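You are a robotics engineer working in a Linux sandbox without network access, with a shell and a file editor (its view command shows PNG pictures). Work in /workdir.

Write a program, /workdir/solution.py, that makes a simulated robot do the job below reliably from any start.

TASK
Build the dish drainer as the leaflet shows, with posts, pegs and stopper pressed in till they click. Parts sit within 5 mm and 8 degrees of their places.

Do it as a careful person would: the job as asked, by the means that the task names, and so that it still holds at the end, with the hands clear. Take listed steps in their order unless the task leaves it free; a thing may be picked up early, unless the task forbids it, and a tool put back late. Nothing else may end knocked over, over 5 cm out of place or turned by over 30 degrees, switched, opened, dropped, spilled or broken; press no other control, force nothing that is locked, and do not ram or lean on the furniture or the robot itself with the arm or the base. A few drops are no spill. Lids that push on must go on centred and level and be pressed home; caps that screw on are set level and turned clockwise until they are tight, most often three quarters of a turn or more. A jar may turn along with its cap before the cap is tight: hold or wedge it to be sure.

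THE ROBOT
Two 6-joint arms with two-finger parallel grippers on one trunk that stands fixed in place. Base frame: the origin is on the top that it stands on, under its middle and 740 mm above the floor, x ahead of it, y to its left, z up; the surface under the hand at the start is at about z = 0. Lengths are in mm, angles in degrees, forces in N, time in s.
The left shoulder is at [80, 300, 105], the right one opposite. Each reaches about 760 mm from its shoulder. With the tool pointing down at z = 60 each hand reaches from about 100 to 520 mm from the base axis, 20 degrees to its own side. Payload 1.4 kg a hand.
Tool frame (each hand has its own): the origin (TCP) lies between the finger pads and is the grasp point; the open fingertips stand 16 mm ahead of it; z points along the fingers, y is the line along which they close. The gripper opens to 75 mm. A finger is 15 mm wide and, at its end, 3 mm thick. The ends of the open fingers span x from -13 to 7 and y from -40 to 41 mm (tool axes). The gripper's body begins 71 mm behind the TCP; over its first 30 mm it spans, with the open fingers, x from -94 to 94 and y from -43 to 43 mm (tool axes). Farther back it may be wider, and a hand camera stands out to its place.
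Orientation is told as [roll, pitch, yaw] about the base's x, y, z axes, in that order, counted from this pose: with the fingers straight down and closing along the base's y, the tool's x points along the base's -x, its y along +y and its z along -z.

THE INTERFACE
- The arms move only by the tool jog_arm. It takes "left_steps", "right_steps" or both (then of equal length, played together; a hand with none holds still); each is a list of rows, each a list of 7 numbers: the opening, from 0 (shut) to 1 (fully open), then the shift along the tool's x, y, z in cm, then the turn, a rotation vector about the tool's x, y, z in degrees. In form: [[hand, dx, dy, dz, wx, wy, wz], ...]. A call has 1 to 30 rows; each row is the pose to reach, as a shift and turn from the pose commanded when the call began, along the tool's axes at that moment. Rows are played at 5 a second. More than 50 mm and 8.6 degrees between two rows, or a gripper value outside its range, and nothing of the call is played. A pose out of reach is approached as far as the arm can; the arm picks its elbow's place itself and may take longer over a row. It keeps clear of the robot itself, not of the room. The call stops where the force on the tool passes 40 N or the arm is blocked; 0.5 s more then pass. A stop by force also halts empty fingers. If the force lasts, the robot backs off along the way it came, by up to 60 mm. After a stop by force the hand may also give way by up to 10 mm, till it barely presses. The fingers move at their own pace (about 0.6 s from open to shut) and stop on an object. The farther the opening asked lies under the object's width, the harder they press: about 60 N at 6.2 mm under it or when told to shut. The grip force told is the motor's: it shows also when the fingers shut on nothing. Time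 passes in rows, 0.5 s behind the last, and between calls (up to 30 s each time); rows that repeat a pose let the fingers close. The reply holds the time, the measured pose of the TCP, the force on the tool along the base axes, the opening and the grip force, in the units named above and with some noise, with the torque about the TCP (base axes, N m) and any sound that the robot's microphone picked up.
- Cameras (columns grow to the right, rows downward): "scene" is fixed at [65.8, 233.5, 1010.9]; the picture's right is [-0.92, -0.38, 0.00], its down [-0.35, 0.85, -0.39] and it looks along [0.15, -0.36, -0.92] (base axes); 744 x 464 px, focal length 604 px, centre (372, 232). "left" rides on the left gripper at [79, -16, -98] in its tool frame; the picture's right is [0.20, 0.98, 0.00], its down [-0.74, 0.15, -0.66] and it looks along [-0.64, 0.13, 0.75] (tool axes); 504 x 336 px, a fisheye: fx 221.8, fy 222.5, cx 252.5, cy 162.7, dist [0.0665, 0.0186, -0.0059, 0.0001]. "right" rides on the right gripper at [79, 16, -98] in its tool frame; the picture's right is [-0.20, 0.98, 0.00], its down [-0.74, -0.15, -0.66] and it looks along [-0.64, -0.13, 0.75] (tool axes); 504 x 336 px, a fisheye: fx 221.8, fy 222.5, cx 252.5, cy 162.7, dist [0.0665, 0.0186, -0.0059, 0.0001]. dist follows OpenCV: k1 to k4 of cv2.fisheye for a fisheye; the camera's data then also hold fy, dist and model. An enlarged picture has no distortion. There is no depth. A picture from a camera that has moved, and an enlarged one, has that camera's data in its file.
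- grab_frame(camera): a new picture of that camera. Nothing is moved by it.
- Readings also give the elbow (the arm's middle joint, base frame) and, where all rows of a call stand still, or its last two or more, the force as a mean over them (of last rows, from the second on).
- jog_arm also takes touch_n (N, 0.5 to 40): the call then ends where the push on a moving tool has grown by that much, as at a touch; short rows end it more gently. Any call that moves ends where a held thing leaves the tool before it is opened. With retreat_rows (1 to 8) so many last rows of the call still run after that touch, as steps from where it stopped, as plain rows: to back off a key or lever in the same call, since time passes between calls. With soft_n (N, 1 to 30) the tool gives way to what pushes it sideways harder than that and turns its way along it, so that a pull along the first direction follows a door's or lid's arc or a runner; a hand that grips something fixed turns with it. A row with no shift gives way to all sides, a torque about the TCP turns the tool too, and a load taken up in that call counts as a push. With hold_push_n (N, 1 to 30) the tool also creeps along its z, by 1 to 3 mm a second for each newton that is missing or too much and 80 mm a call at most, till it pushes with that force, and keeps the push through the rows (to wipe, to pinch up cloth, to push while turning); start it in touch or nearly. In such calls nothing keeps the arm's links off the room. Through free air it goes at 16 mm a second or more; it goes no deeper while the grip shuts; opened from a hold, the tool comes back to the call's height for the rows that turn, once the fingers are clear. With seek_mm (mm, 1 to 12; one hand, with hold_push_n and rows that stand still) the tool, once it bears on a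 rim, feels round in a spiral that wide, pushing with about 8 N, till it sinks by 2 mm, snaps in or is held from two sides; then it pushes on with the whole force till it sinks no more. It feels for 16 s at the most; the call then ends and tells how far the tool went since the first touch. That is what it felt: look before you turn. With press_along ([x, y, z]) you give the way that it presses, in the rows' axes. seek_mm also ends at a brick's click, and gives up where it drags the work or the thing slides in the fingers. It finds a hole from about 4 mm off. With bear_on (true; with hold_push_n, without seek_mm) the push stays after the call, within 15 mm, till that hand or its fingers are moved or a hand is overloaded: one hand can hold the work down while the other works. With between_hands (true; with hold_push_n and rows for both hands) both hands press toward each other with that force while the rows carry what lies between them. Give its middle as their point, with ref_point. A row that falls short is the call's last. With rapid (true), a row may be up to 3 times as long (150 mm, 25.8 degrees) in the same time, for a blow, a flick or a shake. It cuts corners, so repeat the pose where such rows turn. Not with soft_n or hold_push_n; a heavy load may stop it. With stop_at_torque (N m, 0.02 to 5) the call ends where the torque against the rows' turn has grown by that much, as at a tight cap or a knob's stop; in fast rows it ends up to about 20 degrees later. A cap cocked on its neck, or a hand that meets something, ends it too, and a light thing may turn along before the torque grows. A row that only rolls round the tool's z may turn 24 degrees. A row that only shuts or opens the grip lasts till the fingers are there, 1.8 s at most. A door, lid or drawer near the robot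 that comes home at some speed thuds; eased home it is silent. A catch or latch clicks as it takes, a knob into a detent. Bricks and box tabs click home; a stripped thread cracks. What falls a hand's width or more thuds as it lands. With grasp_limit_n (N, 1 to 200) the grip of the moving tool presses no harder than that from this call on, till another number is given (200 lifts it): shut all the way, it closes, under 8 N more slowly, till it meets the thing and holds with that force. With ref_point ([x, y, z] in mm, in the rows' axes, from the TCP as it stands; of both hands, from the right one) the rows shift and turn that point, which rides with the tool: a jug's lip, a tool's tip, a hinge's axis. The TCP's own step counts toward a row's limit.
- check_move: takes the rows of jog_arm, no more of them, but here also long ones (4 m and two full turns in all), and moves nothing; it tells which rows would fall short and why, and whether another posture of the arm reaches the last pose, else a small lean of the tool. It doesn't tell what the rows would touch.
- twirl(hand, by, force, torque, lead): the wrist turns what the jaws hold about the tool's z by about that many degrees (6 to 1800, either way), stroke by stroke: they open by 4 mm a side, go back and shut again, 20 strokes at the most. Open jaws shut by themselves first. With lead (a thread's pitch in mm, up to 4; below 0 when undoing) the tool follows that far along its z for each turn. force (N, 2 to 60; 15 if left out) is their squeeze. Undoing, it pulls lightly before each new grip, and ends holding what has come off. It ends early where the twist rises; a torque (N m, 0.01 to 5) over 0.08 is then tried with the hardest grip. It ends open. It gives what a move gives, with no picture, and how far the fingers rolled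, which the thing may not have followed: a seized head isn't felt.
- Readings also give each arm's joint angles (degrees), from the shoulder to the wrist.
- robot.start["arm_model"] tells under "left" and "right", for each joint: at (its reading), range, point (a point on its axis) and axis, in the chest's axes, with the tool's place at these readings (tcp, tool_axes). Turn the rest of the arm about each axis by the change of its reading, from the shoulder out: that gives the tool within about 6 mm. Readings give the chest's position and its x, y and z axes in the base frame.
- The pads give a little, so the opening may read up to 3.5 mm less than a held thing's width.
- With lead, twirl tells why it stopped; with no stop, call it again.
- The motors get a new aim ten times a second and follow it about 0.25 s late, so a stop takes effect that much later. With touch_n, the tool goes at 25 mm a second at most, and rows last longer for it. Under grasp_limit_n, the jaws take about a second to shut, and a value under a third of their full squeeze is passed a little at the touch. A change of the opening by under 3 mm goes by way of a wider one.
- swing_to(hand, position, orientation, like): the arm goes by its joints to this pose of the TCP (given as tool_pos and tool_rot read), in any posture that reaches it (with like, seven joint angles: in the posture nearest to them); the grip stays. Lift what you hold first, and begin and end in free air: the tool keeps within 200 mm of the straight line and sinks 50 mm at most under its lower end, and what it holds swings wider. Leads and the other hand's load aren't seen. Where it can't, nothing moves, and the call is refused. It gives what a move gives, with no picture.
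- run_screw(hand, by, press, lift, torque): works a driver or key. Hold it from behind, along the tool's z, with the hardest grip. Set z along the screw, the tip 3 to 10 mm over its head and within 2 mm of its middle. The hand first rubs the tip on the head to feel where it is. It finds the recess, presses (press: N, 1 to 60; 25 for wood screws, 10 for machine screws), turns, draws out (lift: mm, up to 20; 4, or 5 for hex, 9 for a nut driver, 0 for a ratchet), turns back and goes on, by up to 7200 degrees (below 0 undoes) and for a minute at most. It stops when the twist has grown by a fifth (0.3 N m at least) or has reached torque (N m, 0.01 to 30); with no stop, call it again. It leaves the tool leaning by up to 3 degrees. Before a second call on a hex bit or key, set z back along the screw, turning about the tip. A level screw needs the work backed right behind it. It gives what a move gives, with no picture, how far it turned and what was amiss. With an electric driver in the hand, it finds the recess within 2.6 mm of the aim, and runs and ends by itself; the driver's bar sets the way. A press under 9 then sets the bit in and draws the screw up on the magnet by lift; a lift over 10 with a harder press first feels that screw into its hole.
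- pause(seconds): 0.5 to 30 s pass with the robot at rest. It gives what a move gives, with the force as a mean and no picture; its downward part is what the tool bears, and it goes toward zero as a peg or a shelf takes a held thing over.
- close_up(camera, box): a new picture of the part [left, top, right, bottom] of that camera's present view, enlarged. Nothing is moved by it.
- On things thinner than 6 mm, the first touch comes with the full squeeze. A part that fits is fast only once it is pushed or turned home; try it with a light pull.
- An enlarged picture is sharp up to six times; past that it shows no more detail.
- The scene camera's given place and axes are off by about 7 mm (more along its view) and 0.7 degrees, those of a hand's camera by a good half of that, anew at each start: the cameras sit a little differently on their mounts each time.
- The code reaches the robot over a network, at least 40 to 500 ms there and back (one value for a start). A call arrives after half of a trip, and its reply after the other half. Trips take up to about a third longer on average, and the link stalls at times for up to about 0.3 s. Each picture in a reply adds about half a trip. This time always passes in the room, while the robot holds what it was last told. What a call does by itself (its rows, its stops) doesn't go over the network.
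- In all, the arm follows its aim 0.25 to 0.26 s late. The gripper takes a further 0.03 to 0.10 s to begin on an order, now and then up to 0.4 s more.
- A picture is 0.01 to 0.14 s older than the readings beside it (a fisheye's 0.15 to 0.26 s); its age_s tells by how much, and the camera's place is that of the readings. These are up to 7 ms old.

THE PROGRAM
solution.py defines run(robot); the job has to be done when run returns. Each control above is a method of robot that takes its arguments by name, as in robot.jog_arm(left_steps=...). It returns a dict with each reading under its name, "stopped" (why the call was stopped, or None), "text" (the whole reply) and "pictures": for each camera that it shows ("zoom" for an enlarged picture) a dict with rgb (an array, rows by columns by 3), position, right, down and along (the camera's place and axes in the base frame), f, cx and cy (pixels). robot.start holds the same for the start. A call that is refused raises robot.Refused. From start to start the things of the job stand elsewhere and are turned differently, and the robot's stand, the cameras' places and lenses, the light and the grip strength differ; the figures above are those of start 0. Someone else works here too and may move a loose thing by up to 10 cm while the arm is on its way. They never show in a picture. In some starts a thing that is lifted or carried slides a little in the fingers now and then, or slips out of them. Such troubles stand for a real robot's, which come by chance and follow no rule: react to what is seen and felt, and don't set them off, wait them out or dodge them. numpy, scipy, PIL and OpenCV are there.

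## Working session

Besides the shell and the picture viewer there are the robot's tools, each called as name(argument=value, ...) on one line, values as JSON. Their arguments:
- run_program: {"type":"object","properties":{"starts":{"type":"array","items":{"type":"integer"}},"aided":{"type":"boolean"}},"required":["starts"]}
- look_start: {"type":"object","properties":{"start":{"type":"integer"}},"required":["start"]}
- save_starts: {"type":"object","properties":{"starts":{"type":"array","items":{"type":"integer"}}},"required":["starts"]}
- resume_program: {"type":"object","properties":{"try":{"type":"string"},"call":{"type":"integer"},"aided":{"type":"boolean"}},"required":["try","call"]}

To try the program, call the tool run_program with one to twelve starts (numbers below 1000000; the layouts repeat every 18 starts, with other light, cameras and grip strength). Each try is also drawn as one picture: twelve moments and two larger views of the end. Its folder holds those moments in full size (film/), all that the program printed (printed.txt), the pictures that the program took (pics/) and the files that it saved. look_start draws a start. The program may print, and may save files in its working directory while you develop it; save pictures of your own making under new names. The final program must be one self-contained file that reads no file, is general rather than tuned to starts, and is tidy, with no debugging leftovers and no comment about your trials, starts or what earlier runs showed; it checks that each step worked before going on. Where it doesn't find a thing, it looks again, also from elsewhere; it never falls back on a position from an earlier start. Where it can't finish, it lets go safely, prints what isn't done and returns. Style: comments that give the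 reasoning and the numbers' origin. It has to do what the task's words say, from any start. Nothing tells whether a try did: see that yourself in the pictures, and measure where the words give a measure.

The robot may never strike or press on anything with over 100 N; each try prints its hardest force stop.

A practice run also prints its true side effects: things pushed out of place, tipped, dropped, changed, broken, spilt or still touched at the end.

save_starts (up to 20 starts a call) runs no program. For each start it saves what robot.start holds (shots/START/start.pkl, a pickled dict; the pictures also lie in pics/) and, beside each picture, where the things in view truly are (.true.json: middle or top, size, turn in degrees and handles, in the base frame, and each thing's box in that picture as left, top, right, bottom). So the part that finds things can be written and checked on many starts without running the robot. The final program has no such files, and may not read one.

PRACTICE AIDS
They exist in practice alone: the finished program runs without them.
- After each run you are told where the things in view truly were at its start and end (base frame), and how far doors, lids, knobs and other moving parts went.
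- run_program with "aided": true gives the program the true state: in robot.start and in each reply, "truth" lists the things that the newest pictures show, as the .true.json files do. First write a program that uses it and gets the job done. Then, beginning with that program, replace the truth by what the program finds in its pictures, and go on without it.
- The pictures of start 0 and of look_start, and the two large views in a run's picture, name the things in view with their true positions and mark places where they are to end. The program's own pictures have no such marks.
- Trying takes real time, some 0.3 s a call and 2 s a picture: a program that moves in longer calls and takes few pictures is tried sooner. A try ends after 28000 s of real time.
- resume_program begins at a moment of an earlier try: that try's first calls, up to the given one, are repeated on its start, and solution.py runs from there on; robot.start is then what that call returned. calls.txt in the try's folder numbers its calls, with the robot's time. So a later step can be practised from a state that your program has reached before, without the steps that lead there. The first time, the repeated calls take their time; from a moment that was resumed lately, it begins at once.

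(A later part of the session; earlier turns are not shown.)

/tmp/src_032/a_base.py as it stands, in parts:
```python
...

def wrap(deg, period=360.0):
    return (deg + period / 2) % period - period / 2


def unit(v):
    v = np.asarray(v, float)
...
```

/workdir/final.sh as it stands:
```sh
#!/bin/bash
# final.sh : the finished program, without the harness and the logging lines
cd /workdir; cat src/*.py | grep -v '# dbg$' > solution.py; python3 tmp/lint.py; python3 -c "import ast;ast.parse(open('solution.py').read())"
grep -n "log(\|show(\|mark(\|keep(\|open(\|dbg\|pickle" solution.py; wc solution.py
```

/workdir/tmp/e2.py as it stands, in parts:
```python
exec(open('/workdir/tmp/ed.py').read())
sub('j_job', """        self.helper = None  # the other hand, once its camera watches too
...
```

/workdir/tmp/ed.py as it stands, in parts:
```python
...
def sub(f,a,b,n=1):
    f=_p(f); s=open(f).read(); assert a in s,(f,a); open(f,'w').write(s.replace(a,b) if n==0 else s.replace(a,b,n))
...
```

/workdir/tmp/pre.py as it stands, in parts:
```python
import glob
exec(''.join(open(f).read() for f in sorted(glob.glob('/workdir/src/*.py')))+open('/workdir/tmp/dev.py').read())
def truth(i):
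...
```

```bash
cd /workdir; cat src/f_find.py
```

```text
# ---------------------------------------------------------------- finding things
# A picture is laid flat onto the table, where a thing's footprint is sought by its colour. Each
# such guess then has to pass a fit of the thing's edges.

CELL = 3.0
GRID = np.stack(np.meshgrid(np.arange(-150, 750, CELL), np.arange(-900, 650, CELL), indexing='ij'), -1)
ON_TABLE = spread((40, 40, 0.2), (0.1, 0.1, 20))
LYING = spread((7, 7, 1), (0.7, 0.7, 6))
TUMBLED = spread((7, 7, 8), (9, 9, 8))
APART = spread(0.7, 0.3)  # how far two cameras disagree about a pose
CLOSE = 400.0  # from this near, a picture tells whether a part stands in a hole
LEAST_SHARE = {'leaflet': 0.5, 'rack': 0.45, 'holder': 0.42, 'long rail': 0.75, 'short rail': 0.75}


def from_above(shot, image, z):
    """The image laid onto the level z; 0 where that level isn't seen, or only at a flat angle."""
    points = np.dstack([GRID, np.full(GRID.shape[:2], float(z))])
    steep = unit(points - shot.pose()[:3, 3])[..., 2] < -0.3
    return look_up(image.astype(np.float32), shot.pixels(points)) * (shot.shows(points) & steep)


def unexplained(world, shot, colour=None):
    """The pixels that neither the robot nor a known thing (of that colour, if one is given) accounts for."""
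    mask = shot.blocked.astype(np.uint8)
    back = inv(shot.pose())
    robot = Shape('black', [apply(T, block(h[0] + r, h[1] + r, -h[2] - r, h[2] + r))
                            for T, h, r in FEET['left'] + FEET['right'] + MAST[1:]] + [turned((52, 0), (52, 40))])
    shapes = [(t.shape, t.pose()) for t in world.known() if colour is None or t.shape.colour in (colour, 'paper')]
    shapes += [(SHAPES['jar'], flat(x, y)) for x, y, _ in world.jars]
    for shape, T in shapes + [(robot, np.eye(4))]:
        for _, _, uv in silhouettes(shot.view, shape, back @ T):
            cv2.fillPoly(mask, [uv], 1, shift=4)
            cv2.polylines(mask, [uv], True, 1, 3, shift=4)
    return mask == 0


def colour_from_above(world, shot, colour, z, free):
    top = from_above(shot, shot.view.colour(colour) * free, z) * (GRID[..., 1] < world.left_edge())
    if colour == 'white':  # the table may shine as brightly, so only brighter than its surroundings counts
        light = from_above(shot, shot.view.img.min(-1), z)
        around = cv2.medianBlur(np.clip(light * 100, 0, 255).astype(np.uint8), 27) / 100
        top *= soft(light / np.maximum(around, 0.4), 1.05, 1.3)
    return top.astype(np.float32)


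def footprints(top, shape, rest=np.eye(4), most=3, span=180):
    """Poses at which the shape, resting so and seen from above, fills with the score in `top` and its border doesn't."""
    corners = [apply(rest, piece)[:, :2] for piece in shape.pieces]
    reach = int(max(np.linalg.norm(c, axis=1).max() for c in corners)) + 14
    plan = np.zeros((2 * reach + 1, 2 * reach + 1), np.uint8)  # 1 mm a pixel
    for c in corners:
        cv2.fillPoly(plan, [cv2.convexHull(np.round(c + reach).astype(np.int32))], 1)
    outside = cv2.distanceTransform(1 - plan, cv2.DIST_L2, 3) - cv2.distanceTransform(plan, cv2.DIST_L2, 3)
    n = int(reach / CELL)
    cells = np.stack(np.meshgrid(*[np.arange(-n, n + 1) * CELL] * 2, indexing='ij'), -1)
    best, best_yaw = np.zeros(top.shape, np.float32), np.zeros(top.shape)
    # From one turn to the next, the far ends move by a third of the shape's thickness.
    for yaw in np.arange(0, span, np.clip(math.degrees(-0.65 * outside.min() / reach), 2, 6)):
        out = look_up(outside, cells @ rz(yaw)[:2, :2] + reach)
        inner, border = soft(out, 1, -2), soft(out, 1, 4) * soft(out, 12, 9)
        score = cv2.filter2D(top, -1, (inner / inner.sum() - 0.6 * border / border.sum()).astype(np.float32),
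                             borderType=cv2.BORDER_CONSTANT)
        best_yaw[score > best] = yaw
        best = np.maximum(best, score)
    found, box = [], np.abs(np.vstack(corners)).max(0) + [0, 9]
    while len(found) < most and best.max() > 0.25:
        at = np.unravel_index(best.argmax(), best.shape)
        found.append(flat(*GRID[at], best_yaw[at]))
        best[(np.abs((GRID - GRID[at]) @ found[-1][:2, :2]) < box).all(-1)] = 0
    return found


def patches(shot, score, z, least, most):
    """Middles, on the level z, of the patches whose area as seen (mm²) lies between the bounds."""
    count, _, stats, middles = cv2.connectedComponentsWithStats((score > 0.5).astype(np.uint8))
    found = []
    for k in 1 + np.argsort(-stats[1:, cv2.CC_STAT_AREA])[:60]:
        p = shot.on_level(middles[k], z)
        area = stats[k, cv2.CC_STAT_AREA] * (np.linalg.norm(p - shot.pose()[:3, 3]) / shot.view.f[0]) ** 2
        if least < area < most and -130 < p[0] < 720 and -900 < p[1] < 650:
            found.append(p)
    return found


def standing_poses(world, shot, kind, free):
    """Where this picture suggests a thing of that kind, standing on the table as it was laid out."""
    view, shape = shot.view, SHAPES[kind]
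    if kind == 'leaflet':  # it stands behind the tray
        return [flat(world.tray.pose()[0, 3] + 135, world.tray.pose()[1, 3] + y) for y in (-120, -40, 40, 120)]
    if kind == 'cup':
        return [flat(p[0], p[1], yaw) for p in patches(shot, view.colour('pink') * free, 45, 900, 16000)[:2]
                for yaw in range(0, 180, 30)]
    if kind == 'stopper':
        return [flat(p[0], p[1]) for p in patches(shot, view.colour('black') * free, 22, 170, 1000)
                if world.right_edge() + 5 < p[1] < world.left_edge()][:8]
    if kind in RAILS:
        return footprints(colour_from_above(world, shot, 'white', RAIL, free), shape)
    if kind == 'rack':  # the hoops cut the wood into stripes
        top = cv2.morphologyEx(colour_from_above(world, shot, 'wood', 25, free), cv2.MORPH_CLOSE, np.ones((7, 7), np.uint8))
        return [T @ flat(x, 0) for T in footprints(top, shape, most=1) for x in (0, -30, 30)]
    if kind in ('tray', 'holder'):
        colours, z = (['teal'], 12) if kind == 'tray' else (['wood', 'yellow', 'purple'], 21)
        top = sum(colour_from_above(world, shot, colour, z, free) for colour in colours)
        return [T @ flat(0, 0, turn) for T in footprints(top, shape, most=2) for turn in (0, 180)]
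    return []


def fallen_poses(world, shot, kind, free):
    """Where this picture suggests a part of that kind that has toppled."""
    found = []
    for rest in FALLEN.get(kind, []):
        height = apply(rest, np.vstack(SHAPES[kind].pieces))[:, 2].max()
        top = colour_from_above(world, shot, SHAPES[kind].colour, 0.6 * height, free)
        found += [T @ flat(0, 0, turn) @ rest for T in footprints(top, SHAPES[kind], rest, 2, 360) for turn in (0, 180)]
    return found


def whole(world, shot, thing, T):
    """Whether enough of the thing is in sight at pose T to tell it from look-alikes."""
    if thing.kind in RAILS and T[2, 2] > 0.7:  # rails differ only in length: both holes must show, and white all between
        hole = TIPS[thing.kind][0, 0]
        points = apply(T, [[(x, 0, RAIL) for x in (-hole, *np.linspace(10 - hole, hole - 10, 40), hole)]])
        light = look_up(shot.view.img.min(-1), shot.pixels(points))[0]
        dips = sorted([light[0] / light[2], light[-1] / light[-3]])  # a far hole is blurred and paler
        return bool(shot.shows(points).all() and dips[0] < 0.8 and dips[1] < 0.9
                    and (np.abs(np.diff(np.log(light[1:-1] + 0.05))) < 0.15).all())
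    for part in world.standing_in(thing):  # a row of like parts also fits when it is off by one
        S = inv(shot.pose()) @ T @ part.relative()
        fit = refine(shot.view, Body(part.shape), S, S, spread(0.6, 1.5), (), shot.blocked, (2, 2))
        if fit.share < 0.2 and thing is not world.tray:
            return False
    corners = np.vstack(thing.shape.pieces)
    return shot.shows(apply(T, corners)).mean() > {'leaflet': 0.2, 'tray': 0.45}.get(thing.kind, 0.7)


def search_holes(world, shot, part):
    """A part that was dropped may have fallen into a hole or onto its pins."""
    doubt = IN_HOLE[part.kind] + spread((0, 0, 1.2), 0)  # a plug that hasn't clicked sits higher
    for board, seat in world.free_places(part):
        there = board.pose() @ seat
        if np.linalg.norm((there - part.last)[:2, 3]) < 50 and gap(there, shot.pose())[0] < CLOSE:
            part.put(board, seat, doubt)
            fit = world.match(shot, part)
            log('  try hole', part.kind, there[:3, 3], round(fit.share, 2), fit.count)  # dbg
            if fit.share > 0.62 and fit.count >= 15:
                world.accept(shot, part, fit)
                part.home = board is world.tray and part.kind not in PLUGGED
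                return True
            part.parent, part.local = None, None
    return False


def supposed(world, shot, thing, T, cov):
    """The fit of a thing that is supposed to be near pose T."""
    thing.put(None, T, 0 * cov)
    fit = world.match(shot, thing, along=world.standing_in(thing), cov=cov)
    there = shot.pose() @ fit.T
    if any(t is not thing and t.known and gap(t.pose(), there)[0] < 15 for t in world.all(thing.kind)):
        return Fit(fit.T)  # that is its twin
    return fit


def search(world, shot, thing):
    """Looks for a thing as it was laid out. A likely one that isn't in plain view is noted as a hint."""
    kind, best = thing.kind, None
    doubt = spread((30, 50, 3), (0.7, 1, 2)) if kind == 'leaflet' else spread((7, 7, 4), (0.7, 0.7, 6))
    for T in standing_poses(world, shot, kind, unexplained(world, shot)):
        fit = supposed(world, shot, thing, T, doubt)
        there, merit = shot.pose() @ fit.T, fit.count * fit.share ** 2
        if fit.share > 0.4: log('  try', kind, T[:3, 3], '->', there[:3, 3], round(yaw_of(there)), round(fit.share, 2), fit.count)  # dbg
        if fit.share <= LEAST_SHARE.get(kind, 0.6) or fit.count < 9:
            continue
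        if not whole(world, shot, thing, there):
            thing.hint = max(thing.hint, (merit, thing.middle(there)), key=lambda hint: hint[0])
        elif best is None or merit > best[0]:  # it stays flat on the table, whatever the camera's error makes of it
            best = merit, fit, flat(*there[:2, 3], yaw_of(there))
            if fit.share > 0.85 and kind not in ('cup', 'leaflet'):
                break
    thing.local = None
    if best is not None:
        thing.put(None, best[2], ON_TABLE)
        if kind != 'leaflet':  # only an obstacle, and not measured well enough to correct a camera
            world.accept(shot, thing, best[1])
    return thing.known


def rests(world, part, T):
    """Whether the part at pose T touches something and sinks into nothing."""
    balls = carried(T, part_balls(part.kind))
    solids = FEET['left'] + FEET['right'] + [s for t in world.known() if t is not part for s in placed(t.kind, t.pose())]
    return -4.5 < min((balls[:, 2] - balls[:, 3]).min(), solid_gaps(balls, solids).min()) < 7


def cross_check(world, part, T, cov, shots):
    """Refines a supposed pose by each picture in turn. Returns it, its covariance, and how each picture fits it."""
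    for shot in shots:
        fit = supposed(world, shot, part, T, cov + APART)
        if fit.shows():
            T, cov = shot.pose() @ fit.T, np.linalg.inv(np.linalg.inv(cov + APART) + fit.info)
    return T, cov, [supposed(world, shot, part, T, APART) for shot in shots]


def search_stray(world, shot, part):
    """Looks for a part that may lie in any way. One picture leaves that open, so two from different sides have to agree."""
    if search_holes(world, shot, part):
        return True
    kind, eye, free = part.kind, shot.pose()[:3, 3], unexplained(world, shot, part.shape.colour)
    poses = standing_poses(world, shot, kind, free) + fallen_poses(world, shot, kind, free)
    # It may lie on the table, which is likeliest, or on other things, or be about where it was.
    leads = [(T, level(LYING, T), 1.0) for T in poses] + [(part.last, level(TUMBLED, part.last), 0.85)]
    leads += [(pose((eye - T[:3, 3]) * 14 / eye[2]) @ T, level(TUMBLED, T), 0.85) for T in poses]
    shares = [fit.share * fit.shows(0.55) for fit in (supposed(world, shot, part, T, cov) for T, cov, _ in leads)]
    fresh = [leads[k] for k in np.argsort([-s * lead[2] for s, lead in zip(shares, leads)])[:6] if shares[k]]
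    shots, rated = [shot] + part.shots[:2], []
    for guess, doubt, favour in part.leads + fresh:
        T, cov, fits = cross_check(world, part, guess, doubt, shots)
        seen = [(s, fit) for s, fit in zip(shots, fits) if fit.total >= 10]
        if favour == 1:  # it stays on the table, whatever the cameras' errors make of it
            T = flat(*T[:2, 3], yaw_of(T @ inv(guess)), guess[2, 3]) @ pose(R=guess[:3, :3])
        if seen and rests(world, part, T) and not any(fit.denies() for fit in fits):
            sides = np.array([unit(s.pose()[:3, 3] - T[:3, 3]) for s, fit in seen if fit.shows(0.6)]).reshape(-1, 3)
            sure = (sides @ sides.T < 0.95).any() and any(whole(world, s, part, T) for s, _ in seen)
            rated.append((favour * np.mean([fit.share for _, fit in seen]) + 0.15 * sure, sure, cov, (T, doubt, favour)))
        log('  lead', kind, T[:3, 3], T[:3, 2], favour, [(round(fit.share, 2), fit.total) for fit in fits], rests(world, part, T), rated and rated[-1][3][0] is T and rated[-1][:2])  # dbg
    rated.sort(key=lambda option: -option[0])
    part.local, part.leads = None, [lead for merit, _, _, lead in rated[:3] if merit > 0.5]
    if part.leads:
        merit, sure, cov, (T, _, _) = rated[0]
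        part.shots, part.hint = [shot.frozen()] + part.shots, (merit, part.middle(T))
        if sure:
            part.put(None, T, cov + 2 * APART)
            part.shots, part.leads = [], []
    return part.known


def find_jars(world, shot):
    """The neighbouring kit's jars, by their blue lids."""
    for p in patches(shot, shot.view.colour('blue') * ~shot.blocked, JAR_LID, 1300, 6000):
        if p[0] < 600 and unit(p - shot.pose()[:3, 3])[2] < -0.5:
            world.jar_rays = world.rays_to([jar for jar in world.jars if np.linalg.norm(jar - p) > 50] + [p])


def find_wall(world, shot):
    """The table ends at a wall on the right, about along x. The wall is yellower than the table."""
    img = shot.view.img
    seen = from_above(shot, unexplained(world, shot) & (np.ptp(img, axis=-1) < 0.25 * img.max(-1)), 0) > 0.99
    warmth = from_above(shot, (img[..., 1] - img[..., 2]) / (img[..., 1] + 0.05), 0)
    rows = (GRID[:, 0, 0] > -60) & (GRID[:, 0, 0] < 600)
    x, y = GRID[rows, 0, 0] - 300, GRID[0, 3:-3, 1]
    both = (seen[:, :-6] & seen[:, 6:])[rows] & (y < BASES['right'][1] - 110)
    if world.jars:  # they stand in for the wall's foot where that is hidden
        expected = np.median(world.jars, 0)[1] - BENCH
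        world.wall_rays = world.rays_to([(100, expected + 5, 0), (500, expected + 5, 0)])
        both &= np.abs(y - expected) < 45
    steps = np.clip(warmth[:, :-6] - warmth[:, 6:], -0.05, 0.05)[rows] * both
    best = 0.02 if world.jars else 0.012  # a weaker step may be the table's own mottling
    for slope in np.linspace(-0.04, 0.04, 9):
        columns = np.clip(np.arange(len(y)) + np.round(slope * x / CELL).astype(int)[:, None], 0, len(y) - 1)
        step = np.take_along_axis(steps, columns, 1).sum(0) / (np.take_along_axis(both, columns, 1).sum(0) + 30)
        step *= 1 - 25 * slope ** 2  # a short piece of wall tells little about its direction
        if step.max() > best:
            best = step.max()
            middle = y[(np.abs(y - y[step.argmax()]) < 20) & (step > 0.7 * best)].mean()
            world.wall_rays = world.rays_to([(300 + d, middle + slope * d, 0) for d in (-200, 200)])
    log('  wall', world.wall, best, world.jars)  # dbg
```

```bash
cd /workdir; cat > tmp/e1.py <<'E'
exec(open('/workdir/tmp/ed.py').read())
sub('a_base','''def wrap(deg, period=360.0):
    return (deg + period / 2) % period - period / 2


''','')
open('/workdir/tmp/dev.py','a').write('\ndef wrap(deg, period=360.0): return (deg + period / 2) % period - period / 2\n')
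sub('f_find',"count, _, stats, middles = cv2","_, _, stats, middles = cv2")
s=open('/workdir/src/a_base.py').read()
open('/workdir/src/a_base.py','w').write('''"""Builds the dish drainer in the leaflet's order: stopper, hoops, posts, pegs, cups, long rails, short rails.

Things are found by their colour and measured by fitting their edges to the pictures. For each part
the program picks the arm and grasp with the most room, aims the part at its seat by eye, lowers it,
and presses plugs till they click. Every step is checked by ear, eye or grip; after a failed one it
looks at the table again and goes on from what it sees. Lengths are in mm, poses are 4 x 4 matrices.
"""

'''+s)
E
python3 tmp/e1.py; ./final.sh; awk 'length>125' solution.py; cp -r src /tmp/src_033; cp solution.py /tmp/final_033.py
```

```text
long lines 10 max 134
1339:                    and (np.abs(np.diff(np.log(light[1:-1] + 0.05))) < 0.15).all())
  2770  18609 139257 solution.py
            right[m] = np.max([np.maximum(v[:, :-8], v[:, 1:-7]) * (1 - np.minimum(v[:, 8:], v[:, 7:-1])) for v in scores], 0)
    i, j = np.nonzero((cdist(uv + offset[:, None] * normal, uv) < np.hypot(offset, 2.5)[:, None]) & (normal @ normal.T > 0.9))
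    wall = np.vstack([oblong(18.7, 22.8, 0, 5), oblong(20.5, 24.6, 2.5, 7), oblong(23.1, 27, 79, 7), oblong(22.1, 26, 80, 6)])
            near = np.flatnonzero((low[2] < hi[2]) & (high[0] > lo[0]) & (low[0] < hi[0]) & (high[1] > lo[1]) & (low[1] < hi[1]))
    spots = spots[(spots[:, 0] > 110) & (spots[:, 1] < world.left_edge() - 70) & (np.linalg.norm(spots - arm.base[:2], axis=1) < 520)]
    q = np.radians([[h, shoulder, elbow, 92, 0, 0] for h in range(-90, 91, 10) for shoulder, elbow in ((-14, 92), (-45, 90))])
        """Travels to the tool pose goal() by that thing; if that is tight for what is known, with a look from above first."""
        """Takes stock in a scene picture, then looks from above at hints, or where least was seen, till nothing is missing."""
        height, on_tray = lift_of(part), part.astray and (np.abs((inv(self.world.tray.pose()) @ part.pose())[:2, 3]) < 170).all()
        for group, handovers, ease in [(loose, 0, 0.0), (loose, 2, 0.0), *rows, (parts, 2, 0.0), (parts, 2, 3.0), (parts, 2, 7.0)]:
```

run_program(starts=[62,63,64,65,66,67,68,69,70,71,72,73])

```text
start 62: the program ran to its end; ended at 958 s after 457 calls; force stops 0; side effects: none; picture: runs/033_start62/film.png
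truly, at the start (base frame, mm): drip tray middle [412.0, -67.0, 11.0], turned -92.0 degrees; plate hoop middle [248.0, -361.0, 47.0], turned 17.0 degrees; plate hoop middle [282.0, -351.0, 47.0], turned 17.0 degrees; plate hoop middle [317.0, -341.0, 47.0], turned 17.0 degrees; plate hoop middle [351.0, -330.0, 47.0], turned 17.0 degrees; plate hoop middle [386.0, -320.0, 47.0], turned 17.0 degrees; plate hoop middle [420.0, -310.0, 47.0], turned 17.0 degrees; cutlery cup middle [156.0, -355.0, 40.0], turned 15.0 degrees; cutlery cup middle [79.0, -136.0, 40.0], turned -133.0 degrees; long rail middle [188.0, -18.0, 7.0], turned -96.0 degrees; short rail middle [422.0, 131.0, 7.0], turned -5.0 degrees; long rail middle [271.0, -37.0, 7.0], turned -91.0 degrees; short rail middle [323.0, 198.0, 7.0], turned -4.0 degrees; corner post middle [374.0, 278.0, 50.0], turned 84.0 degrees; corner post middle [418.0, 273.0, 50.0], turned 84.0 degrees; corner post middle [461.0, 269.0, 50.0], turned 84.0 degrees
truly, at the end (base frame, mm): drip tray middle [415.0, -66.0, 11.0], turned -92.0 degrees; plate hoop middle [414.0, -83.0, 47.0], turned 88.0 degrees; plate hoop middle [415.0, -57.0, 47.0], turned 88.0 degrees; plate hoop middle [415.0, -30.0, 47.0], turned 88.0 degrees; plate hoop middle [417.0, -3.0, 47.0], turned 88.0 degrees; plate hoop middle [418.0, 24.0, 47.0], turned 88.0 degrees; plate hoop middle [419.0, 51.0, 47.0], turned 88.0 degrees; cutlery cup middle [376.0, -168.0, 45.0], turned 88.0 degrees; cutlery cup middle [445.0, -171.0, 45.0], turned 88.0 degrees; long rail middle [498.0, -70.0, 68.0], turned -92.0 degrees; short rail middle [410.0, -209.0, 82.0], turned -2.0 degrees; long rail middle [332.0, -64.0, 68.0], turned -92.0 degrees; short rail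 middle [419.0, 77.0, 82.0], turned -2.0 degrees; corner post middle [493.0, -212.0, 50.0], turned 27.0 degrees; corner post middle [327.0, -207.0, 50.0], turned -48.0 degrees; corner post middle [502.0, 74.0, 50.0], turned 35.0 degrees
The dish drainer is built.

start 63: the program ran to its end; ended at 1058 s after 489 calls; force stops 0; side effects: none; picture: runs/033_start63/film.png
truly, at the start (base frame, mm): drip tray middle [410.0, -209.0, 11.0], turned -87.0 degrees; plate hoop middle [276.0, -496.0, 47.0], turned 11.0 degrees; plate hoop middle [311.0, -490.0, 47.0], turned 11.0 degrees; plate hoop middle [347.0, -483.0, 47.0], turned 11.0 degrees; plate hoop middle [382.0, -476.0, 47.0], turned 11.0 degrees; plate hoop middle [418.0, -470.0, 47.0], turned 11.0 degrees; plate hoop middle [453.0, -463.0, 47.0], turned 11.0 degrees; cutlery cup middle [169.0, -406.0, 40.0], turned 24.0 degrees; cutlery cup middle [169.0, -512.0, 40.0], turned -59.0 degrees; long rail middle [206.0, -155.0, 7.0], turned -95.0 degrees; short rail middle [396.0, -13.0, 7.0], turned 0.0 degrees; long rail middle [256.0, -101.0, 7.0], turned 91.0 degrees; short rail middle [396.0, 34.0, 7.0], turned 0.0 degrees; corner post middle [262.0, 88.0, 50.0], turned 90.0 degrees; corner post middle [306.0, 88.0, 50.0], turned 90.0 degrees; corner post middle [350.0, 87.0, 50.0], turned 90.0 degrees
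truly, at the end (base frame, mm): drip tray middle [412.0, -209.0, 11.0], turned -87.0 degrees; plate hoop middle [413.0, -226.0, 47.0], turned 94.0 degrees; plate hoop middle [412.0, -199.0, 47.0], turned 93.0 degrees; plate hoop middle [409.0, -172.0, 47.0], turned 93.0 degrees; plate hoop middle [408.0, -145.0, 47.0], turned 93.0 degrees; plate hoop middle [406.0, -118.0, 47.0], turned 93.0 degrees; plate hoop middle [405.0, -90.0, 47.0], turned 93.0 degrees; cutlery cup middle [451.0, -310.0, 45.0], turned 94.0 degrees; cutlery cup middle [383.0, -314.0, 45.0], turned -87.0 degrees; long rail middle [495.0, -204.0, 68.0], turned 93.0 degrees; short rail middle [403.0, -66.0, 82.0], turned 3.0 degrees; long rail middle [329.0, -213.0, 68.0], turned 93.0 degrees; short rail middle [421.0, -351.0, 82.0], turned 4.0 degrees; corner post middle [503.0, -346.0, 50.0], turned 72.0 degrees; corner post middle [337.0, -356.0, 50.0], turned 64.0 degrees; corner post middle [486.0, -61.0, 50.0], turned 94.0 degrees
cup: not where it was: cup
The dish drainer is built.

start 64: the program ran to its end; ended at 1067 s after 520 calls; force stops 0; side effects: none; picture: runs/033_start64/film.png
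truly, at the start (base frame, mm): drip tray middle [399.0, -71.0, 11.0], turned -89.0 degrees; plate hoop middle [380.0, -347.0, 47.0], turned 0.0 degrees; plate hoop middle [416.0, -347.0, 47.0], turned 0.0 degrees; plate hoop middle [452.0, -347.0, 47.0], turned 0.0 degrees; plate hoop middle [488.0, -347.0, 47.0], turned 0.0 degrees; plate hoop middle [524.0, -346.0, 47.0], turned 0.0 degrees; plate hoop middle [560.0, -346.0, 47.0], turned 0.0 degrees; cutlery cup middle [152.0, -77.0, 40.0], turned 1.0 degrees; cutlery cup middle [291.0, -383.0, 40.0], turned 25.0 degrees; long rail middle [223.0, -55.0, 7.0], turned -90.0 degrees; short rail middle [354.0, 285.0, 7.0], turned 3.0 degrees; long rail middle [267.0, -60.0, 7.0], turned -90.0 degrees; short rail middle [406.0, 141.0, 7.0], turned -174.0 degrees; corner post middle [363.0, 202.0, 50.0], turned 92.0 degrees; corner post middle [407.0, 203.0, 50.0], turned 92.0 degrees; corner post middle [451.0, 204.0, 50.0], turned 92.0 degrees
truly, at the end (base frame, mm): drip tray middle [419.0, -80.0, 11.0], turned -95.0 degrees; plate hoop middle [418.0, -96.0, 47.0], turned 85.0 degrees; plate hoop middle [420.0, -69.0, 47.0], turned 85.0 degrees; plate hoop middle [422.0, -43.0, 47.0], turned 85.0 degrees; plate hoop middle [425.0, -16.0, 47.0], turned 85.0 degrees; plate hoop middle [427.0, 11.0, 47.0], turned 85.0 degrees; plate hoop middle [429.0, 38.0, 47.0], turned 85.0 degrees; cutlery cup middle [445.0, -186.0, 45.0], turned -95.0 degrees; cutlery cup middle [375.0, -181.0, 45.0], turned 85.0 degrees; long rail middle [501.0, -86.0, 68.0], turned -95.0 degrees; short rail middle [432.0, 63.0, 82.0], turned -5.0 degrees; long rail middle [336.0, -73.0, 68.0], turned -95.0 degrees; short rail middle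 [406.0, -221.0, 82.0], turned 175.0 degrees; corner post middle [489.0, -229.0, 50.0], turned 34.0 degrees; corner post middle [324.0, -215.0, 50.0], turned 39.0 degrees; corner post middle [514.0, 56.0, 50.0], turned 69.0 degrees
cup: not where it was: cup
short rail: the short rail slipped out of the fingers
short rail: something holds the right arm back
short rail: something holds the right arm back
The dish drainer is built.

start 65: the program ran to its end; ended at 897 s after 437 calls; force stops 0; side effects: none; picture: runs/033_start65/film.png
truly, at the start (base frame, mm): drip tray middle [423.0, -304.0, 11.0], turned -91.0 degrees; plate hoop middle [314.0, -546.0, 47.0], turned -1.0 degrees; plate hoop middle [350.0, -546.0, 47.0], turned -1.0 degrees; plate hoop middle [386.0, -547.0, 47.0], turned -1.0 degrees; plate hoop middle [422.0, -547.0, 47.0], turned -1.0 degrees; plate hoop middle [458.0, -548.0, 47.0], turned -1.0 degrees; plate hoop middle [494.0, -548.0, 47.0], turned -1.0 degrees; cutlery cup middle [219.0, -621.0, 40.0], turned 11.0 degrees; cutlery cup middle [101.0, -459.0, 40.0], turned 169.0 degrees; long rail middle [212.0, -336.0, 7.0], turned -94.0 degrees; short rail middle [406.0, -105.0, 7.0], turned -3.0 degrees; long rail middle [264.0, -291.0, 7.0], turned -91.0 degrees; short rail middle [461.0, -57.0, 7.0], turned 0.0 degrees; corner post middle [197.0, 21.0, 50.0], turned 88.0 degrees; corner post middle [241.0, 20.0, 50.0], turned 88.0 degrees; corner post middle [285.0, 18.0, 50.0], turned 88.0 degrees
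truly, at the end (base frame, mm): drip tray middle [424.0, -303.0, 11.0], turned -91.0 degrees; plate hoop middle [423.0, -320.0, 47.0], turned 89.0 degrees; plate hoop middle [424.0, -293.0, 47.0], turned 89.0 degrees; plate hoop middle [425.0, -266.0, 47.0], turned 89.0 degrees; plate hoop middle [426.0, -239.0, 47.0], turned 89.0 degrees; plate hoop middle [426.0, -212.0, 47.0], turned 89.0 degrees; plate hoop middle [426.0, -186.0, 47.0], turned 89.0 degrees; cutlery cup middle [389.0, -407.0, 45.0], turned 89.0 degrees; cutlery cup middle [455.0, -408.0, 45.0], turned 89.0 degrees; long rail middle [506.0, -305.0, 68.0], turned -91.0 degrees; short rail middle [427.0, -160.0, 82.0], turned -1.0 degrees; long rail middle [341.0, -301.0, 68.0], turned -91.0 degrees; short rail middle [421.0, -446.0, 82.0], turned -1.0 degrees; corner post middle [504.0, -448.0, 50.0], turned 60.0 degrees; corner post middle [338.0, -445.0, 50.0], turned 44.0 degrees; corner post middle [510.0, -162.0, 50.0], turned 104.0 degrees
The dish drainer is built.

start 66: the program ran to its end; ended at 1000 s after 466 calls; force stops 0; side effects: none; picture: runs/033_start66/film.png
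truly, at the start (base frame, mm): drip tray middle [375.0, -110.0, 11.0], turned -97.0 degrees; plate hoop middle [277.0, -381.0, 47.0], turned 5.0 degrees; plate hoop middle [313.0, -378.0, 47.0], turned 5.0 degrees; plate hoop middle [349.0, -375.0, 47.0], turned 5.0 degrees; plate hoop middle [385.0, -372.0, 47.0], turned 5.0 degrees; plate hoop middle [421.0, -369.0, 47.0], turned 5.0 degrees; plate hoop middle [457.0, -366.0, 47.0], turned 5.0 degrees; cutlery cup middle [112.0, -179.0, 40.0], turned 26.0 degrees; cutlery cup middle [190.0, -394.0, 40.0], turned -99.0 degrees; long rail middle [105.0, 22.0, 7.0], turned -89.0 degrees; short rail middle [405.0, 94.0, 7.0], turned -4.0 degrees; long rail middle [185.0, -38.0, 7.0], turned 88.0 degrees; short rail middle [396.0, 134.0, 7.0], turned 0.0 degrees; corner post middle [292.0, 179.0, 50.0], turned 90.0 degrees; corner post middle [336.0, 179.0, 50.0], turned 90.0 degrees; corner post middle [380.0, 179.0, 50.0], turned 90.0 degrees
truly, at the end (base frame, mm): drip tray middle [376.0, -109.0, 11.0], turned -97.0 degrees; plate hoop middle [373.0, -127.0, 47.0], turned 83.0 degrees; plate hoop middle [377.0, -100.0, 47.0], turned 83.0 degrees; plate hoop middle [380.0, -73.0, 47.0], turned 83.0 degrees; plate hoop middle [383.0, -46.0, 47.0], turned 83.0 degrees; plate hoop middle [387.0, -19.0, 47.0], turned 83.0 degrees; plate hoop middle [391.0, 8.0, 47.0], turned 83.0 degrees; cutlery cup middle [397.0, -216.0, 45.0], turned 84.0 degrees; cutlery cup middle [330.0, -208.0, 45.0], turned 83.0 degrees; long rail middle [458.0, -119.0, 68.0], turned -97.0 degrees; short rail middle [393.0, 33.0, 82.0], turned -7.0 degrees; long rail middle [294.0, -99.0, 68.0], turned 83.0 degrees; short rail middle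 [359.0, -251.0, 82.0], turned -7.0 degrees; corner post middle [441.0, -262.0, 50.0], turned 22.0 degrees; corner post middle [276.0, -241.0, 50.0], turned 14.0 degrees; corner post middle [476.0, 22.0, 50.0], turned 75.0 degrees
The dish drainer is built.

start 67: the program ran to its end; ended at 893 s after 413 calls; force stops 0; side effects: none; picture: runs/033_start67/film.png
truly, at the start (base frame, mm): drip tray middle [385.0, -305.0, 11.0], turned -84.0 degrees; plate hoop middle [316.0, -556.0, 47.0], turned 3.0 degrees; plate hoop middle [351.0, -554.0, 47.0], turned 3.0 degrees; plate hoop middle [387.0, -553.0, 47.0], turned 3.0 degrees; plate hoop middle [423.0, -551.0, 47.0], turned 3.0 degrees; plate hoop middle [459.0, -549.0, 47.0], turned 3.0 degrees; plate hoop middle [495.0, -548.0, 47.0], turned 3.0 degrees; cutlery cup middle [229.0, -651.0, 40.0], turned -49.0 degrees; cutlery cup middle [374.0, -653.0, 40.0], turned 92.0 degrees; long rail middle [215.0, -447.0, 7.0], turned -92.0 degrees; short rail middle [425.0, -104.0, 7.0], turned -4.0 degrees; long rail middle [104.0, -517.0, 7.0], turned 70.0 degrees; short rail middle [350.0, -51.0, 7.0], turned -2.0 degrees; corner post middle [219.0, 15.0, 50.0], turned 86.0 degrees; corner post middle [263.0, 12.0, 50.0], turned 86.0 degrees; corner post middle [306.0, 9.0, 50.0], turned 86.0 degrees
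truly, at the end (base frame, mm): drip tray middle [385.0, -305.0, 11.0], turned -84.0 degrees; plate hoop middle [386.0, -322.0, 47.0], turned 96.0 degrees; plate hoop middle [384.0, -294.0, 47.0], turned 96.0 degrees; plate hoop middle [381.0, -268.0, 47.0], turned 96.0 degrees; plate hoop middle [379.0, -241.0, 47.0], turned 96.0 degrees; plate hoop middle [376.0, -214.0, 47.0], turned 96.0 degrees; plate hoop middle [373.0, -188.0, 47.0], turned 96.0 degrees; cutlery cup middle [364.0, -412.0, 45.0], turned 97.0 degrees; cutlery cup middle [430.0, -404.0, 45.0], turned 96.0 degrees; long rail middle [468.0, -295.0, 68.0], turned 96.0 degrees; short rail middle [400.0, -446.0, 82.0], turned 6.0 degrees; long rail middle [302.0, -313.0, 68.0], turned 97.0 degrees; short rail middle [369.0, -162.0, 82.0], turned 6.0 degrees; corner post middle [483.0, -438.0, 50.0], turned 60.0 degrees; corner post middle [318.0, -456.0, 50.0], turned 45.0 degrees; corner post middle [452.0, -153.0, 50.0], turned 97.0 degrees
The dish drainer is built.

start 68: the program ran to its end; ended at 984 s after 454 calls; force stops 0; side effects: none; picture: runs/033_start68/film.png
truly, at the start (base frame, mm): drip tray middle [410.0, -50.0, 11.0], turned -91.0 degrees; plate hoop middle [332.0, -341.0, 47.0], turned -2.0 degrees; plate hoop middle [368.0, -342.0, 47.0], turned -2.0 degrees; plate hoop middle [404.0, -344.0, 47.0], turned -2.0 degrees; plate hoop middle [440.0, -345.0, 47.0], turned -2.0 degrees; plate hoop middle [476.0, -347.0, 47.0], turned -2.0 degrees; plate hoop middle [512.0, -348.0, 47.0], turned -2.0 degrees; cutlery cup middle [240.0, -395.0, 40.0], turned -68.0 degrees; cutlery cup middle [44.0, -156.0, 40.0], turned -39.0 degrees; long rail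 middle [215.0, -47.0, 7.0], turned 92.0 degrees; short rail middle [403.0, 144.0, 7.0], turned 3.0 degrees; long rail middle [276.0, -21.0, 7.0], turned -90.0 degrees; short rail middle [396.0, 188.0, 7.0], turned -3.0 degrees; corner post middle [253.0, 240.0, 50.0], turned 91.0 degrees; corner post middle [297.0, 240.0, 50.0], turned 91.0 degrees; corner post middle [341.0, 241.0, 50.0], turned 91.0 degrees
truly, at the end (base frame, mm): drip tray middle [411.0, -50.0, 11.0], turned -91.0 degrees; plate hoop middle [411.0, -67.0, 47.0], turned 89.0 degrees; plate hoop middle [411.0, -40.0, 47.0], turned 89.0 degrees; plate hoop middle [411.0, -13.0, 47.0], turned 89.0 degrees; plate hoop middle [412.0, 14.0, 47.0], turned 89.0 degrees; plate hoop middle [413.0, 41.0, 47.0], turned 89.0 degrees; plate hoop middle [413.0, 68.0, 47.0], turned 89.0 degrees; cutlery cup middle [443.0, -155.0, 45.0], turned 88.0 degrees; cutlery cup middle [375.0, -154.0, 45.0], turned -91.0 degrees; long rail middle [494.0, -51.0, 68.0], turned 89.0 degrees; short rail middle [408.0, -193.0, 82.0], turned -1.0 degrees; long rail middle [328.0, -49.0, 68.0], turned -91.0 degrees; short rail middle [413.0, 93.0, 82.0], turned -1.0 degrees; corner post middle [326.0, -192.0, 50.0], turned 14.0 degrees; corner post middle [492.0, -194.0, 50.0], turned 14.0 degrees; corner post middle [496.0, 92.0, 50.0], turned 81.0 degrees
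The dish drainer is built.

start 69: the program ran to its end; ended at 957 s after 486 calls; force stops 0; side effects: none; picture: runs/033_start69/film.png
truly, at the start (base frame, mm): drip tray middle [405.0, -304.0, 11.0], turned -88.0 degrees; plate hoop middle [310.0, -614.0, 47.0], turned 8.0 degrees; plate hoop middle [346.0, -609.0, 47.0], turned 8.0 degrees; plate hoop middle [382.0, -604.0, 47.0], turned 8.0 degrees; plate hoop middle [417.0, -599.0, 47.0], turned 8.0 degrees; plate hoop middle [453.0, -594.0, 47.0], turned 8.0 degrees; plate hoop middle [489.0, -589.0, 47.0], turned 8.0 degrees; cutlery cup middle [242.0, -557.0, 40.0], turned -3.0 degrees; cutlery cup middle [104.0, -528.0, 40.0], turned 157.0 degrees; long rail middle [171.0, -322.0, 7.0], turned -87.0 degrees; short rail middle [402.0, -105.0, 7.0], turned -2.0 degrees; long rail middle [247.0, -306.0, 7.0], turned -91.0 degrees; short rail middle [162.0, -94.0, 7.0], turned 165.0 degrees; corner post middle [287.0, -11.0, 50.0], turned 90.0 degrees; corner post middle [331.0, -11.0, 50.0], turned 90.0 degrees; corner post middle [375.0, -11.0, 50.0], turned 90.0 degrees
truly, at the end (base frame, mm): drip tray middle [406.0, -304.0, 11.0], turned -88.0 degrees; plate hoop middle [407.0, -321.0, 47.0], turned 92.0 degrees; plate hoop middle [406.0, -294.0, 47.0], turned 92.0 degrees; plate hoop middle [405.0, -267.0, 47.0], turned 92.0 degrees; plate hoop middle [404.0, -240.0, 47.0], turned 92.0 degrees; plate hoop middle [403.0, -213.0, 47.0], turned 92.0 degrees; plate hoop middle [403.0, -187.0, 47.0], turned 92.0 degrees; cutlery cup middle [443.0, -406.0, 45.0], turned -88.0 degrees; cutlery cup middle [375.0, -410.0, 45.0], turned -89.0 degrees; long rail middle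 [324.0, -306.0, 68.0], turned 92.0 degrees; short rail middle [410.0, -447.0, 82.0], turned 2.0 degrees; long rail middle [489.0, -301.0, 68.0], turned 92.0 degrees; short rail middle [401.0, -161.0, 82.0], turned -178.0 degrees; corner post middle [494.0, -444.0, 50.0], turned 56.0 degrees; corner post middle [328.0, -450.0, 50.0], turned 62.0 degrees; corner post middle [484.0, -158.0, 50.0], turned 93.0 degrees
stopper: the fingers missed the stopper
The dish drainer is built.

start 70: the program ran to its end; ended at 873 s after 438 calls; force stops 0; side effects: none; picture: runs/033_start70/film.png
truly, at the start (base frame, mm): drip tray middle [412.0, -256.0, 11.0], turned -87.0 degrees; plate hoop middle [307.0, -591.0, 47.0], turned -9.0 degrees; plate hoop middle [342.0, -597.0, 47.0], turned -9.0 degrees; plate hoop middle [378.0, -603.0, 47.0], turned -9.0 degrees; plate hoop middle [413.0, -609.0, 47.0], turned -9.0 degrees; plate hoop middle [449.0, -615.0, 47.0], turned -9.0 degrees; plate hoop middle [484.0, -621.0, 47.0], turned -9.0 degrees; cutlery cup middle [89.0, -445.0, 40.0], turned 64.0 degrees; cutlery cup middle [202.0, -629.0, 40.0], turned 146.0 degrees; long rail middle [199.0, -303.0, 7.0], turned -92.0 degrees; short rail middle [132.0, -161.0, 7.0], turned -96.0 degrees; long rail middle [261.0, -317.0, 7.0], turned -84.0 degrees; short rail middle [396.0, -66.0, 7.0], turned 0.0 degrees; corner post middle [146.0, -22.0, 50.0], turned 91.0 degrees; corner post middle [190.0, -22.0, 50.0], turned 91.0 degrees; corner post middle [234.0, -21.0, 50.0], turned 91.0 degrees
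truly, at the end (base frame, mm): drip tray middle [412.0, -257.0, 11.0], turned -87.0 degrees; plate hoop middle [407.0, -139.0, 47.0], turned 92.0 degrees; plate hoop middle [408.0, -166.0, 47.0], turned 93.0 degrees; plate hoop middle [409.0, -193.0, 47.0], turned 93.0 degrees; plate hoop middle [411.0, -220.0, 47.0], turned 93.0 degrees; plate hoop middle [412.0, -247.0, 47.0], turned 93.0 degrees; plate hoop middle [413.0, -273.0, 47.0], turned 92.0 degrees; cutlery cup middle [450.0, -358.0, 45.0], turned 93.0 degrees; cutlery cup middle [383.0, -361.0, 45.0], turned -87.0 degrees; long rail middle [329.0, -260.0, 68.0], turned -88.0 degrees; short rail middle [418.0, -400.0, 82.0], turned -177.0 degrees; long rail middle [495.0, -253.0, 68.0], turned -88.0 degrees; short rail middle [405.0, -114.0, 82.0], turned 3.0 degrees; corner post middle [335.0, -403.0, 50.0], turned -50.0 degrees; corner post middle [488.0, -110.0, 50.0], turned 94.0 degrees; corner post middle [322.0, -117.0, 50.0], turned 122.0 degrees
short rail: the short rail slipped out of the fingers
short rail: the short rail slipped out of the fingers
The dish drainer is built.

start 71: the program ran to its end; ended at 1001 s after 450 calls; force stops 0; side effects: none; picture: runs/033_start71/film.png
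truly, at the start (base frame, mm): drip tray middle [364.0, -259.0, 11.0], turned -90.0 degrees; plate hoop middle [236.0, -557.0, 47.0], turned 2.0 degrees; plate hoop middle [272.0, -556.0, 47.0], turned 2.0 degrees; plate hoop middle [307.0, -555.0, 47.0], turned 2.0 degrees; plate hoop middle [343.0, -554.0, 47.0], turned 2.0 degrees; plate hoop middle [379.0, -553.0, 47.0], turned 2.0 degrees; plate hoop middle [415.0, -552.0, 47.0], turned 2.0 degrees; cutlery cup middle [144.0, -433.0, 40.0], turned -10.0 degrees; cutlery cup middle [96.0, -579.0, 40.0], turned 125.0 degrees; long rail middle [168.0, -171.0, 7.0], turned 84.0 degrees; short rail middle [326.0, -54.0, 7.0], turned -2.0 degrees; long rail middle [225.0, -279.0, 7.0], turned -88.0 degrees; short rail middle [350.0, -10.0, 7.0], turned 2.0 degrees; corner post middle [218.0, 56.0, 50.0], turned 90.0 degrees; corner post middle [262.0, 57.0, 50.0], turned 90.0 degrees; corner post middle [306.0, 57.0, 50.0], turned 90.0 degrees
truly, at the end (base frame, mm): drip tray middle [364.0, -260.0, 11.0], turned -90.0 degrees; plate hoop middle [365.0, -277.0, 47.0], turned 90.0 degrees; plate hoop middle [365.0, -249.0, 47.0], turned 90.0 degrees; plate hoop middle [365.0, -223.0, 47.0], turned 90.0 degrees; plate hoop middle [365.0, -196.0, 47.0], turned 90.0 degrees; plate hoop middle [366.0, -169.0, 47.0], turned 90.0 degrees; plate hoop middle [365.0, -142.0, 47.0], turned 90.0 degrees; cutlery cup middle [397.0, -363.0, 45.0], turned -91.0 degrees; cutlery cup middle [331.0, -364.0, 45.0], turned -90.0 degrees; long rail middle [281.0, -259.0, 68.0], turned 89.0 degrees; short rail middle [365.0, -116.0, 82.0], turned -1.0 degrees; long rail middle [448.0, -261.0, 68.0], turned 90.0 degrees; short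 rail middle [364.0, -403.0, 82.0], turned 0.0 degrees; corner post middle [280.0, -402.0, 50.0], turned 52.0 degrees; corner post middle [449.0, -117.0, 50.0], turned 90.0 degrees; corner post middle [283.0, -116.0, 50.0], turned 29.0 degrees
The dish drainer is built.

start 72: the program ran to its end; ended at 859 s after 429 calls; force stops 0; side effects: none; picture: runs/033_start72/film.png
truly, at the start (base frame, mm): drip tray middle [406.0, -110.0, 11.0], turned -93.0 degrees; plate hoop middle [303.0, -387.0, 47.0], turned 8.0 degrees; plate hoop middle [339.0, -382.0, 47.0], turned 8.0 degrees; plate hoop middle [375.0, -377.0, 47.0], turned 8.0 degrees; plate hoop middle [410.0, -372.0, 47.0], turned 8.0 degrees; plate hoop middle [446.0, -367.0, 47.0], turned 8.0 degrees; plate hoop middle [482.0, -362.0, 47.0], turned 8.0 degrees; cutlery cup middle [122.0, -25.0, 40.0], turned -28.0 degrees; cutlery cup middle [116.0, -112.0, 40.0], turned -62.0 degrees; long rail middle [231.0, -123.0, 7.0], turned -90.0 degrees; short rail middle [414.0, 89.0, 7.0], turned -6.0 degrees; long rail middle [267.0, -110.0, 7.0], turned -90.0 degrees; short rail middle [396.0, 134.0, 7.0], turned 0.0 degrees; corner post middle [230.0, 187.0, 50.0], turned 94.0 degrees; corner post middle [274.0, 190.0, 50.0], turned 94.0 degrees; corner post middle [318.0, 193.0, 50.0], turned 94.0 degrees
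truly, at the end (base frame, mm): drip tray middle [407.0, -110.0, 11.0], turned -92.0 degrees; plate hoop middle [406.0, -127.0, 47.0], turned 88.0 degrees; plate hoop middle [407.0, -100.0, 47.0], turned 88.0 degrees; plate hoop middle [409.0, -73.0, 47.0], turned 88.0 degrees; plate hoop middle [410.0, -46.0, 47.0], turned 88.0 degrees; plate hoop middle [411.0, -19.0, 47.0], turned 88.0 degrees; plate hoop middle [411.0, 8.0, 47.0], turned 88.0 degrees; cutlery cup middle [435.0, -214.0, 45.0], turned -92.0 degrees; cutlery cup middle [368.0, -212.0, 45.0], turned -92.0 degrees; long rail middle [490.0, -113.0, 68.0], turned -92.0 degrees; short rail middle [400.0, -252.0, 82.0], turned -2.0 degrees; long rail middle [324.0, -106.0, 68.0], turned -93.0 degrees; short rail middle [412.0, 33.0, 82.0], turned -3.0 degrees; corner post middle [484.0, -256.0, 50.0], turned 19.0 degrees; corner post middle [318.0, -249.0, 50.0], turned 27.0 degrees; corner post middle [496.0, 30.0, 50.0], turned 105.0 degrees
long rail: the long rail slipped out of the fingers
The dish drainer is built.

start 73: the program ran to its end; ended at 1286 s after 626 calls; force stops 0; side effects: none; picture: runs/033_start73/film.png
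truly, at the start (base frame, mm): drip tray middle [419.0, -106.0, 11.0], turned -90.0 degrees; plate hoop middle [270.0, -339.0, 47.0], turned -2.0 degrees; plate hoop middle [306.0, -340.0, 47.0], turned -2.0 degrees; plate hoop middle [342.0, -341.0, 47.0], turned -2.0 degrees; plate hoop middle [378.0, -343.0, 47.0], turned -2.0 degrees; plate hoop middle [414.0, -344.0, 47.0], turned -2.0 degrees; plate hoop middle [450.0, -346.0, 47.0], turned -2.0 degrees; cutlery cup middle [147.0, -405.0, 40.0], turned 76.0 degrees; cutlery cup middle [575.0, -408.0, 40.0], turned 144.0 degrees; long rail middle [205.0, -93.0, 7.0], turned -95.0 degrees; short rail middle [396.0, 87.0, 7.0], turned 0.0 degrees; long rail middle [109.0, -84.0, 7.0], turned 85.0 degrees; short rail middle [338.0, 142.0, 7.0], turned 2.0 degrees; corner post middle [278.0, 190.0, 50.0], turned 90.0 degrees; corner post middle [322.0, 190.0, 50.0], turned 90.0 degrees; corner post middle [366.0, 190.0, 50.0], turned 90.0 degrees
truly, at the end (base frame, mm): drip tray middle [426.0, -105.0, 11.0], turned -89.0 degrees; plate hoop middle [427.0, -122.0, 47.0], turned 91.0 degrees; plate hoop middle [426.0, -95.0, 47.0], turned 91.0 degrees; plate hoop middle [425.0, -68.0, 47.0], turned 91.0 degrees; plate hoop middle [425.0, -41.0, 47.0], turned 91.0 degrees; plate hoop middle [424.0, -14.0, 47.0], turned 91.0 degrees; plate hoop middle [423.0, 13.0, 47.0], turned 92.0 degrees; cutlery cup middle [461.0, -207.0, 45.0], turned -89.0 degrees; cutlery cup middle [393.0, -209.0, 45.0], turned -89.0 degrees; long rail middle [343.0, -106.0, 68.0], turned -89.0 degrees; short rail middle [423.0, 38.0, 82.0], turned 1.0 degrees; long rail middle [509.0, -103.0, 68.0], turned 91.0 degrees; short rail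 middle [429.0, -248.0, 82.0], turned 1.0 degrees; corner post middle [512.0, -246.0, 50.0], turned 23.0 degrees; corner post middle [346.0, -250.0, 50.0], turned 23.0 degrees; corner post middle [506.0, 40.0, 50.0], turned 76.0 degrees
long rail: something holds the right arm back
long rail: out of reach
long rail: the long rail does not go in
The dish drainer is built.
```

```bash
cd /workdir; mkdir -p keep; cp solution.py keep/final_033.py; ls runs/033_start64; cat runs/033_start64/printed.txt; ls runs/033_start64/pics | tail -5; ls runs/033_start64/pics | wc -l; tail -3 runs/033_start64/calls.txt
```

```text
calls.txt
film
film.png
pics
printed.txt
solution.py
cup: not where it was: cup
short rail: the short rail slipped out of the fingers
short rail: something holds the right arm back
short rail: something holds the right arm back
The dish drainer is built.
551_zoom.png
555_left.json
555_left.png
558_right.json
558_right.png
334
518 1060.6 s jog_arm
519 1063.8 s jog_arm
520 1066.9 s jog_arm
```

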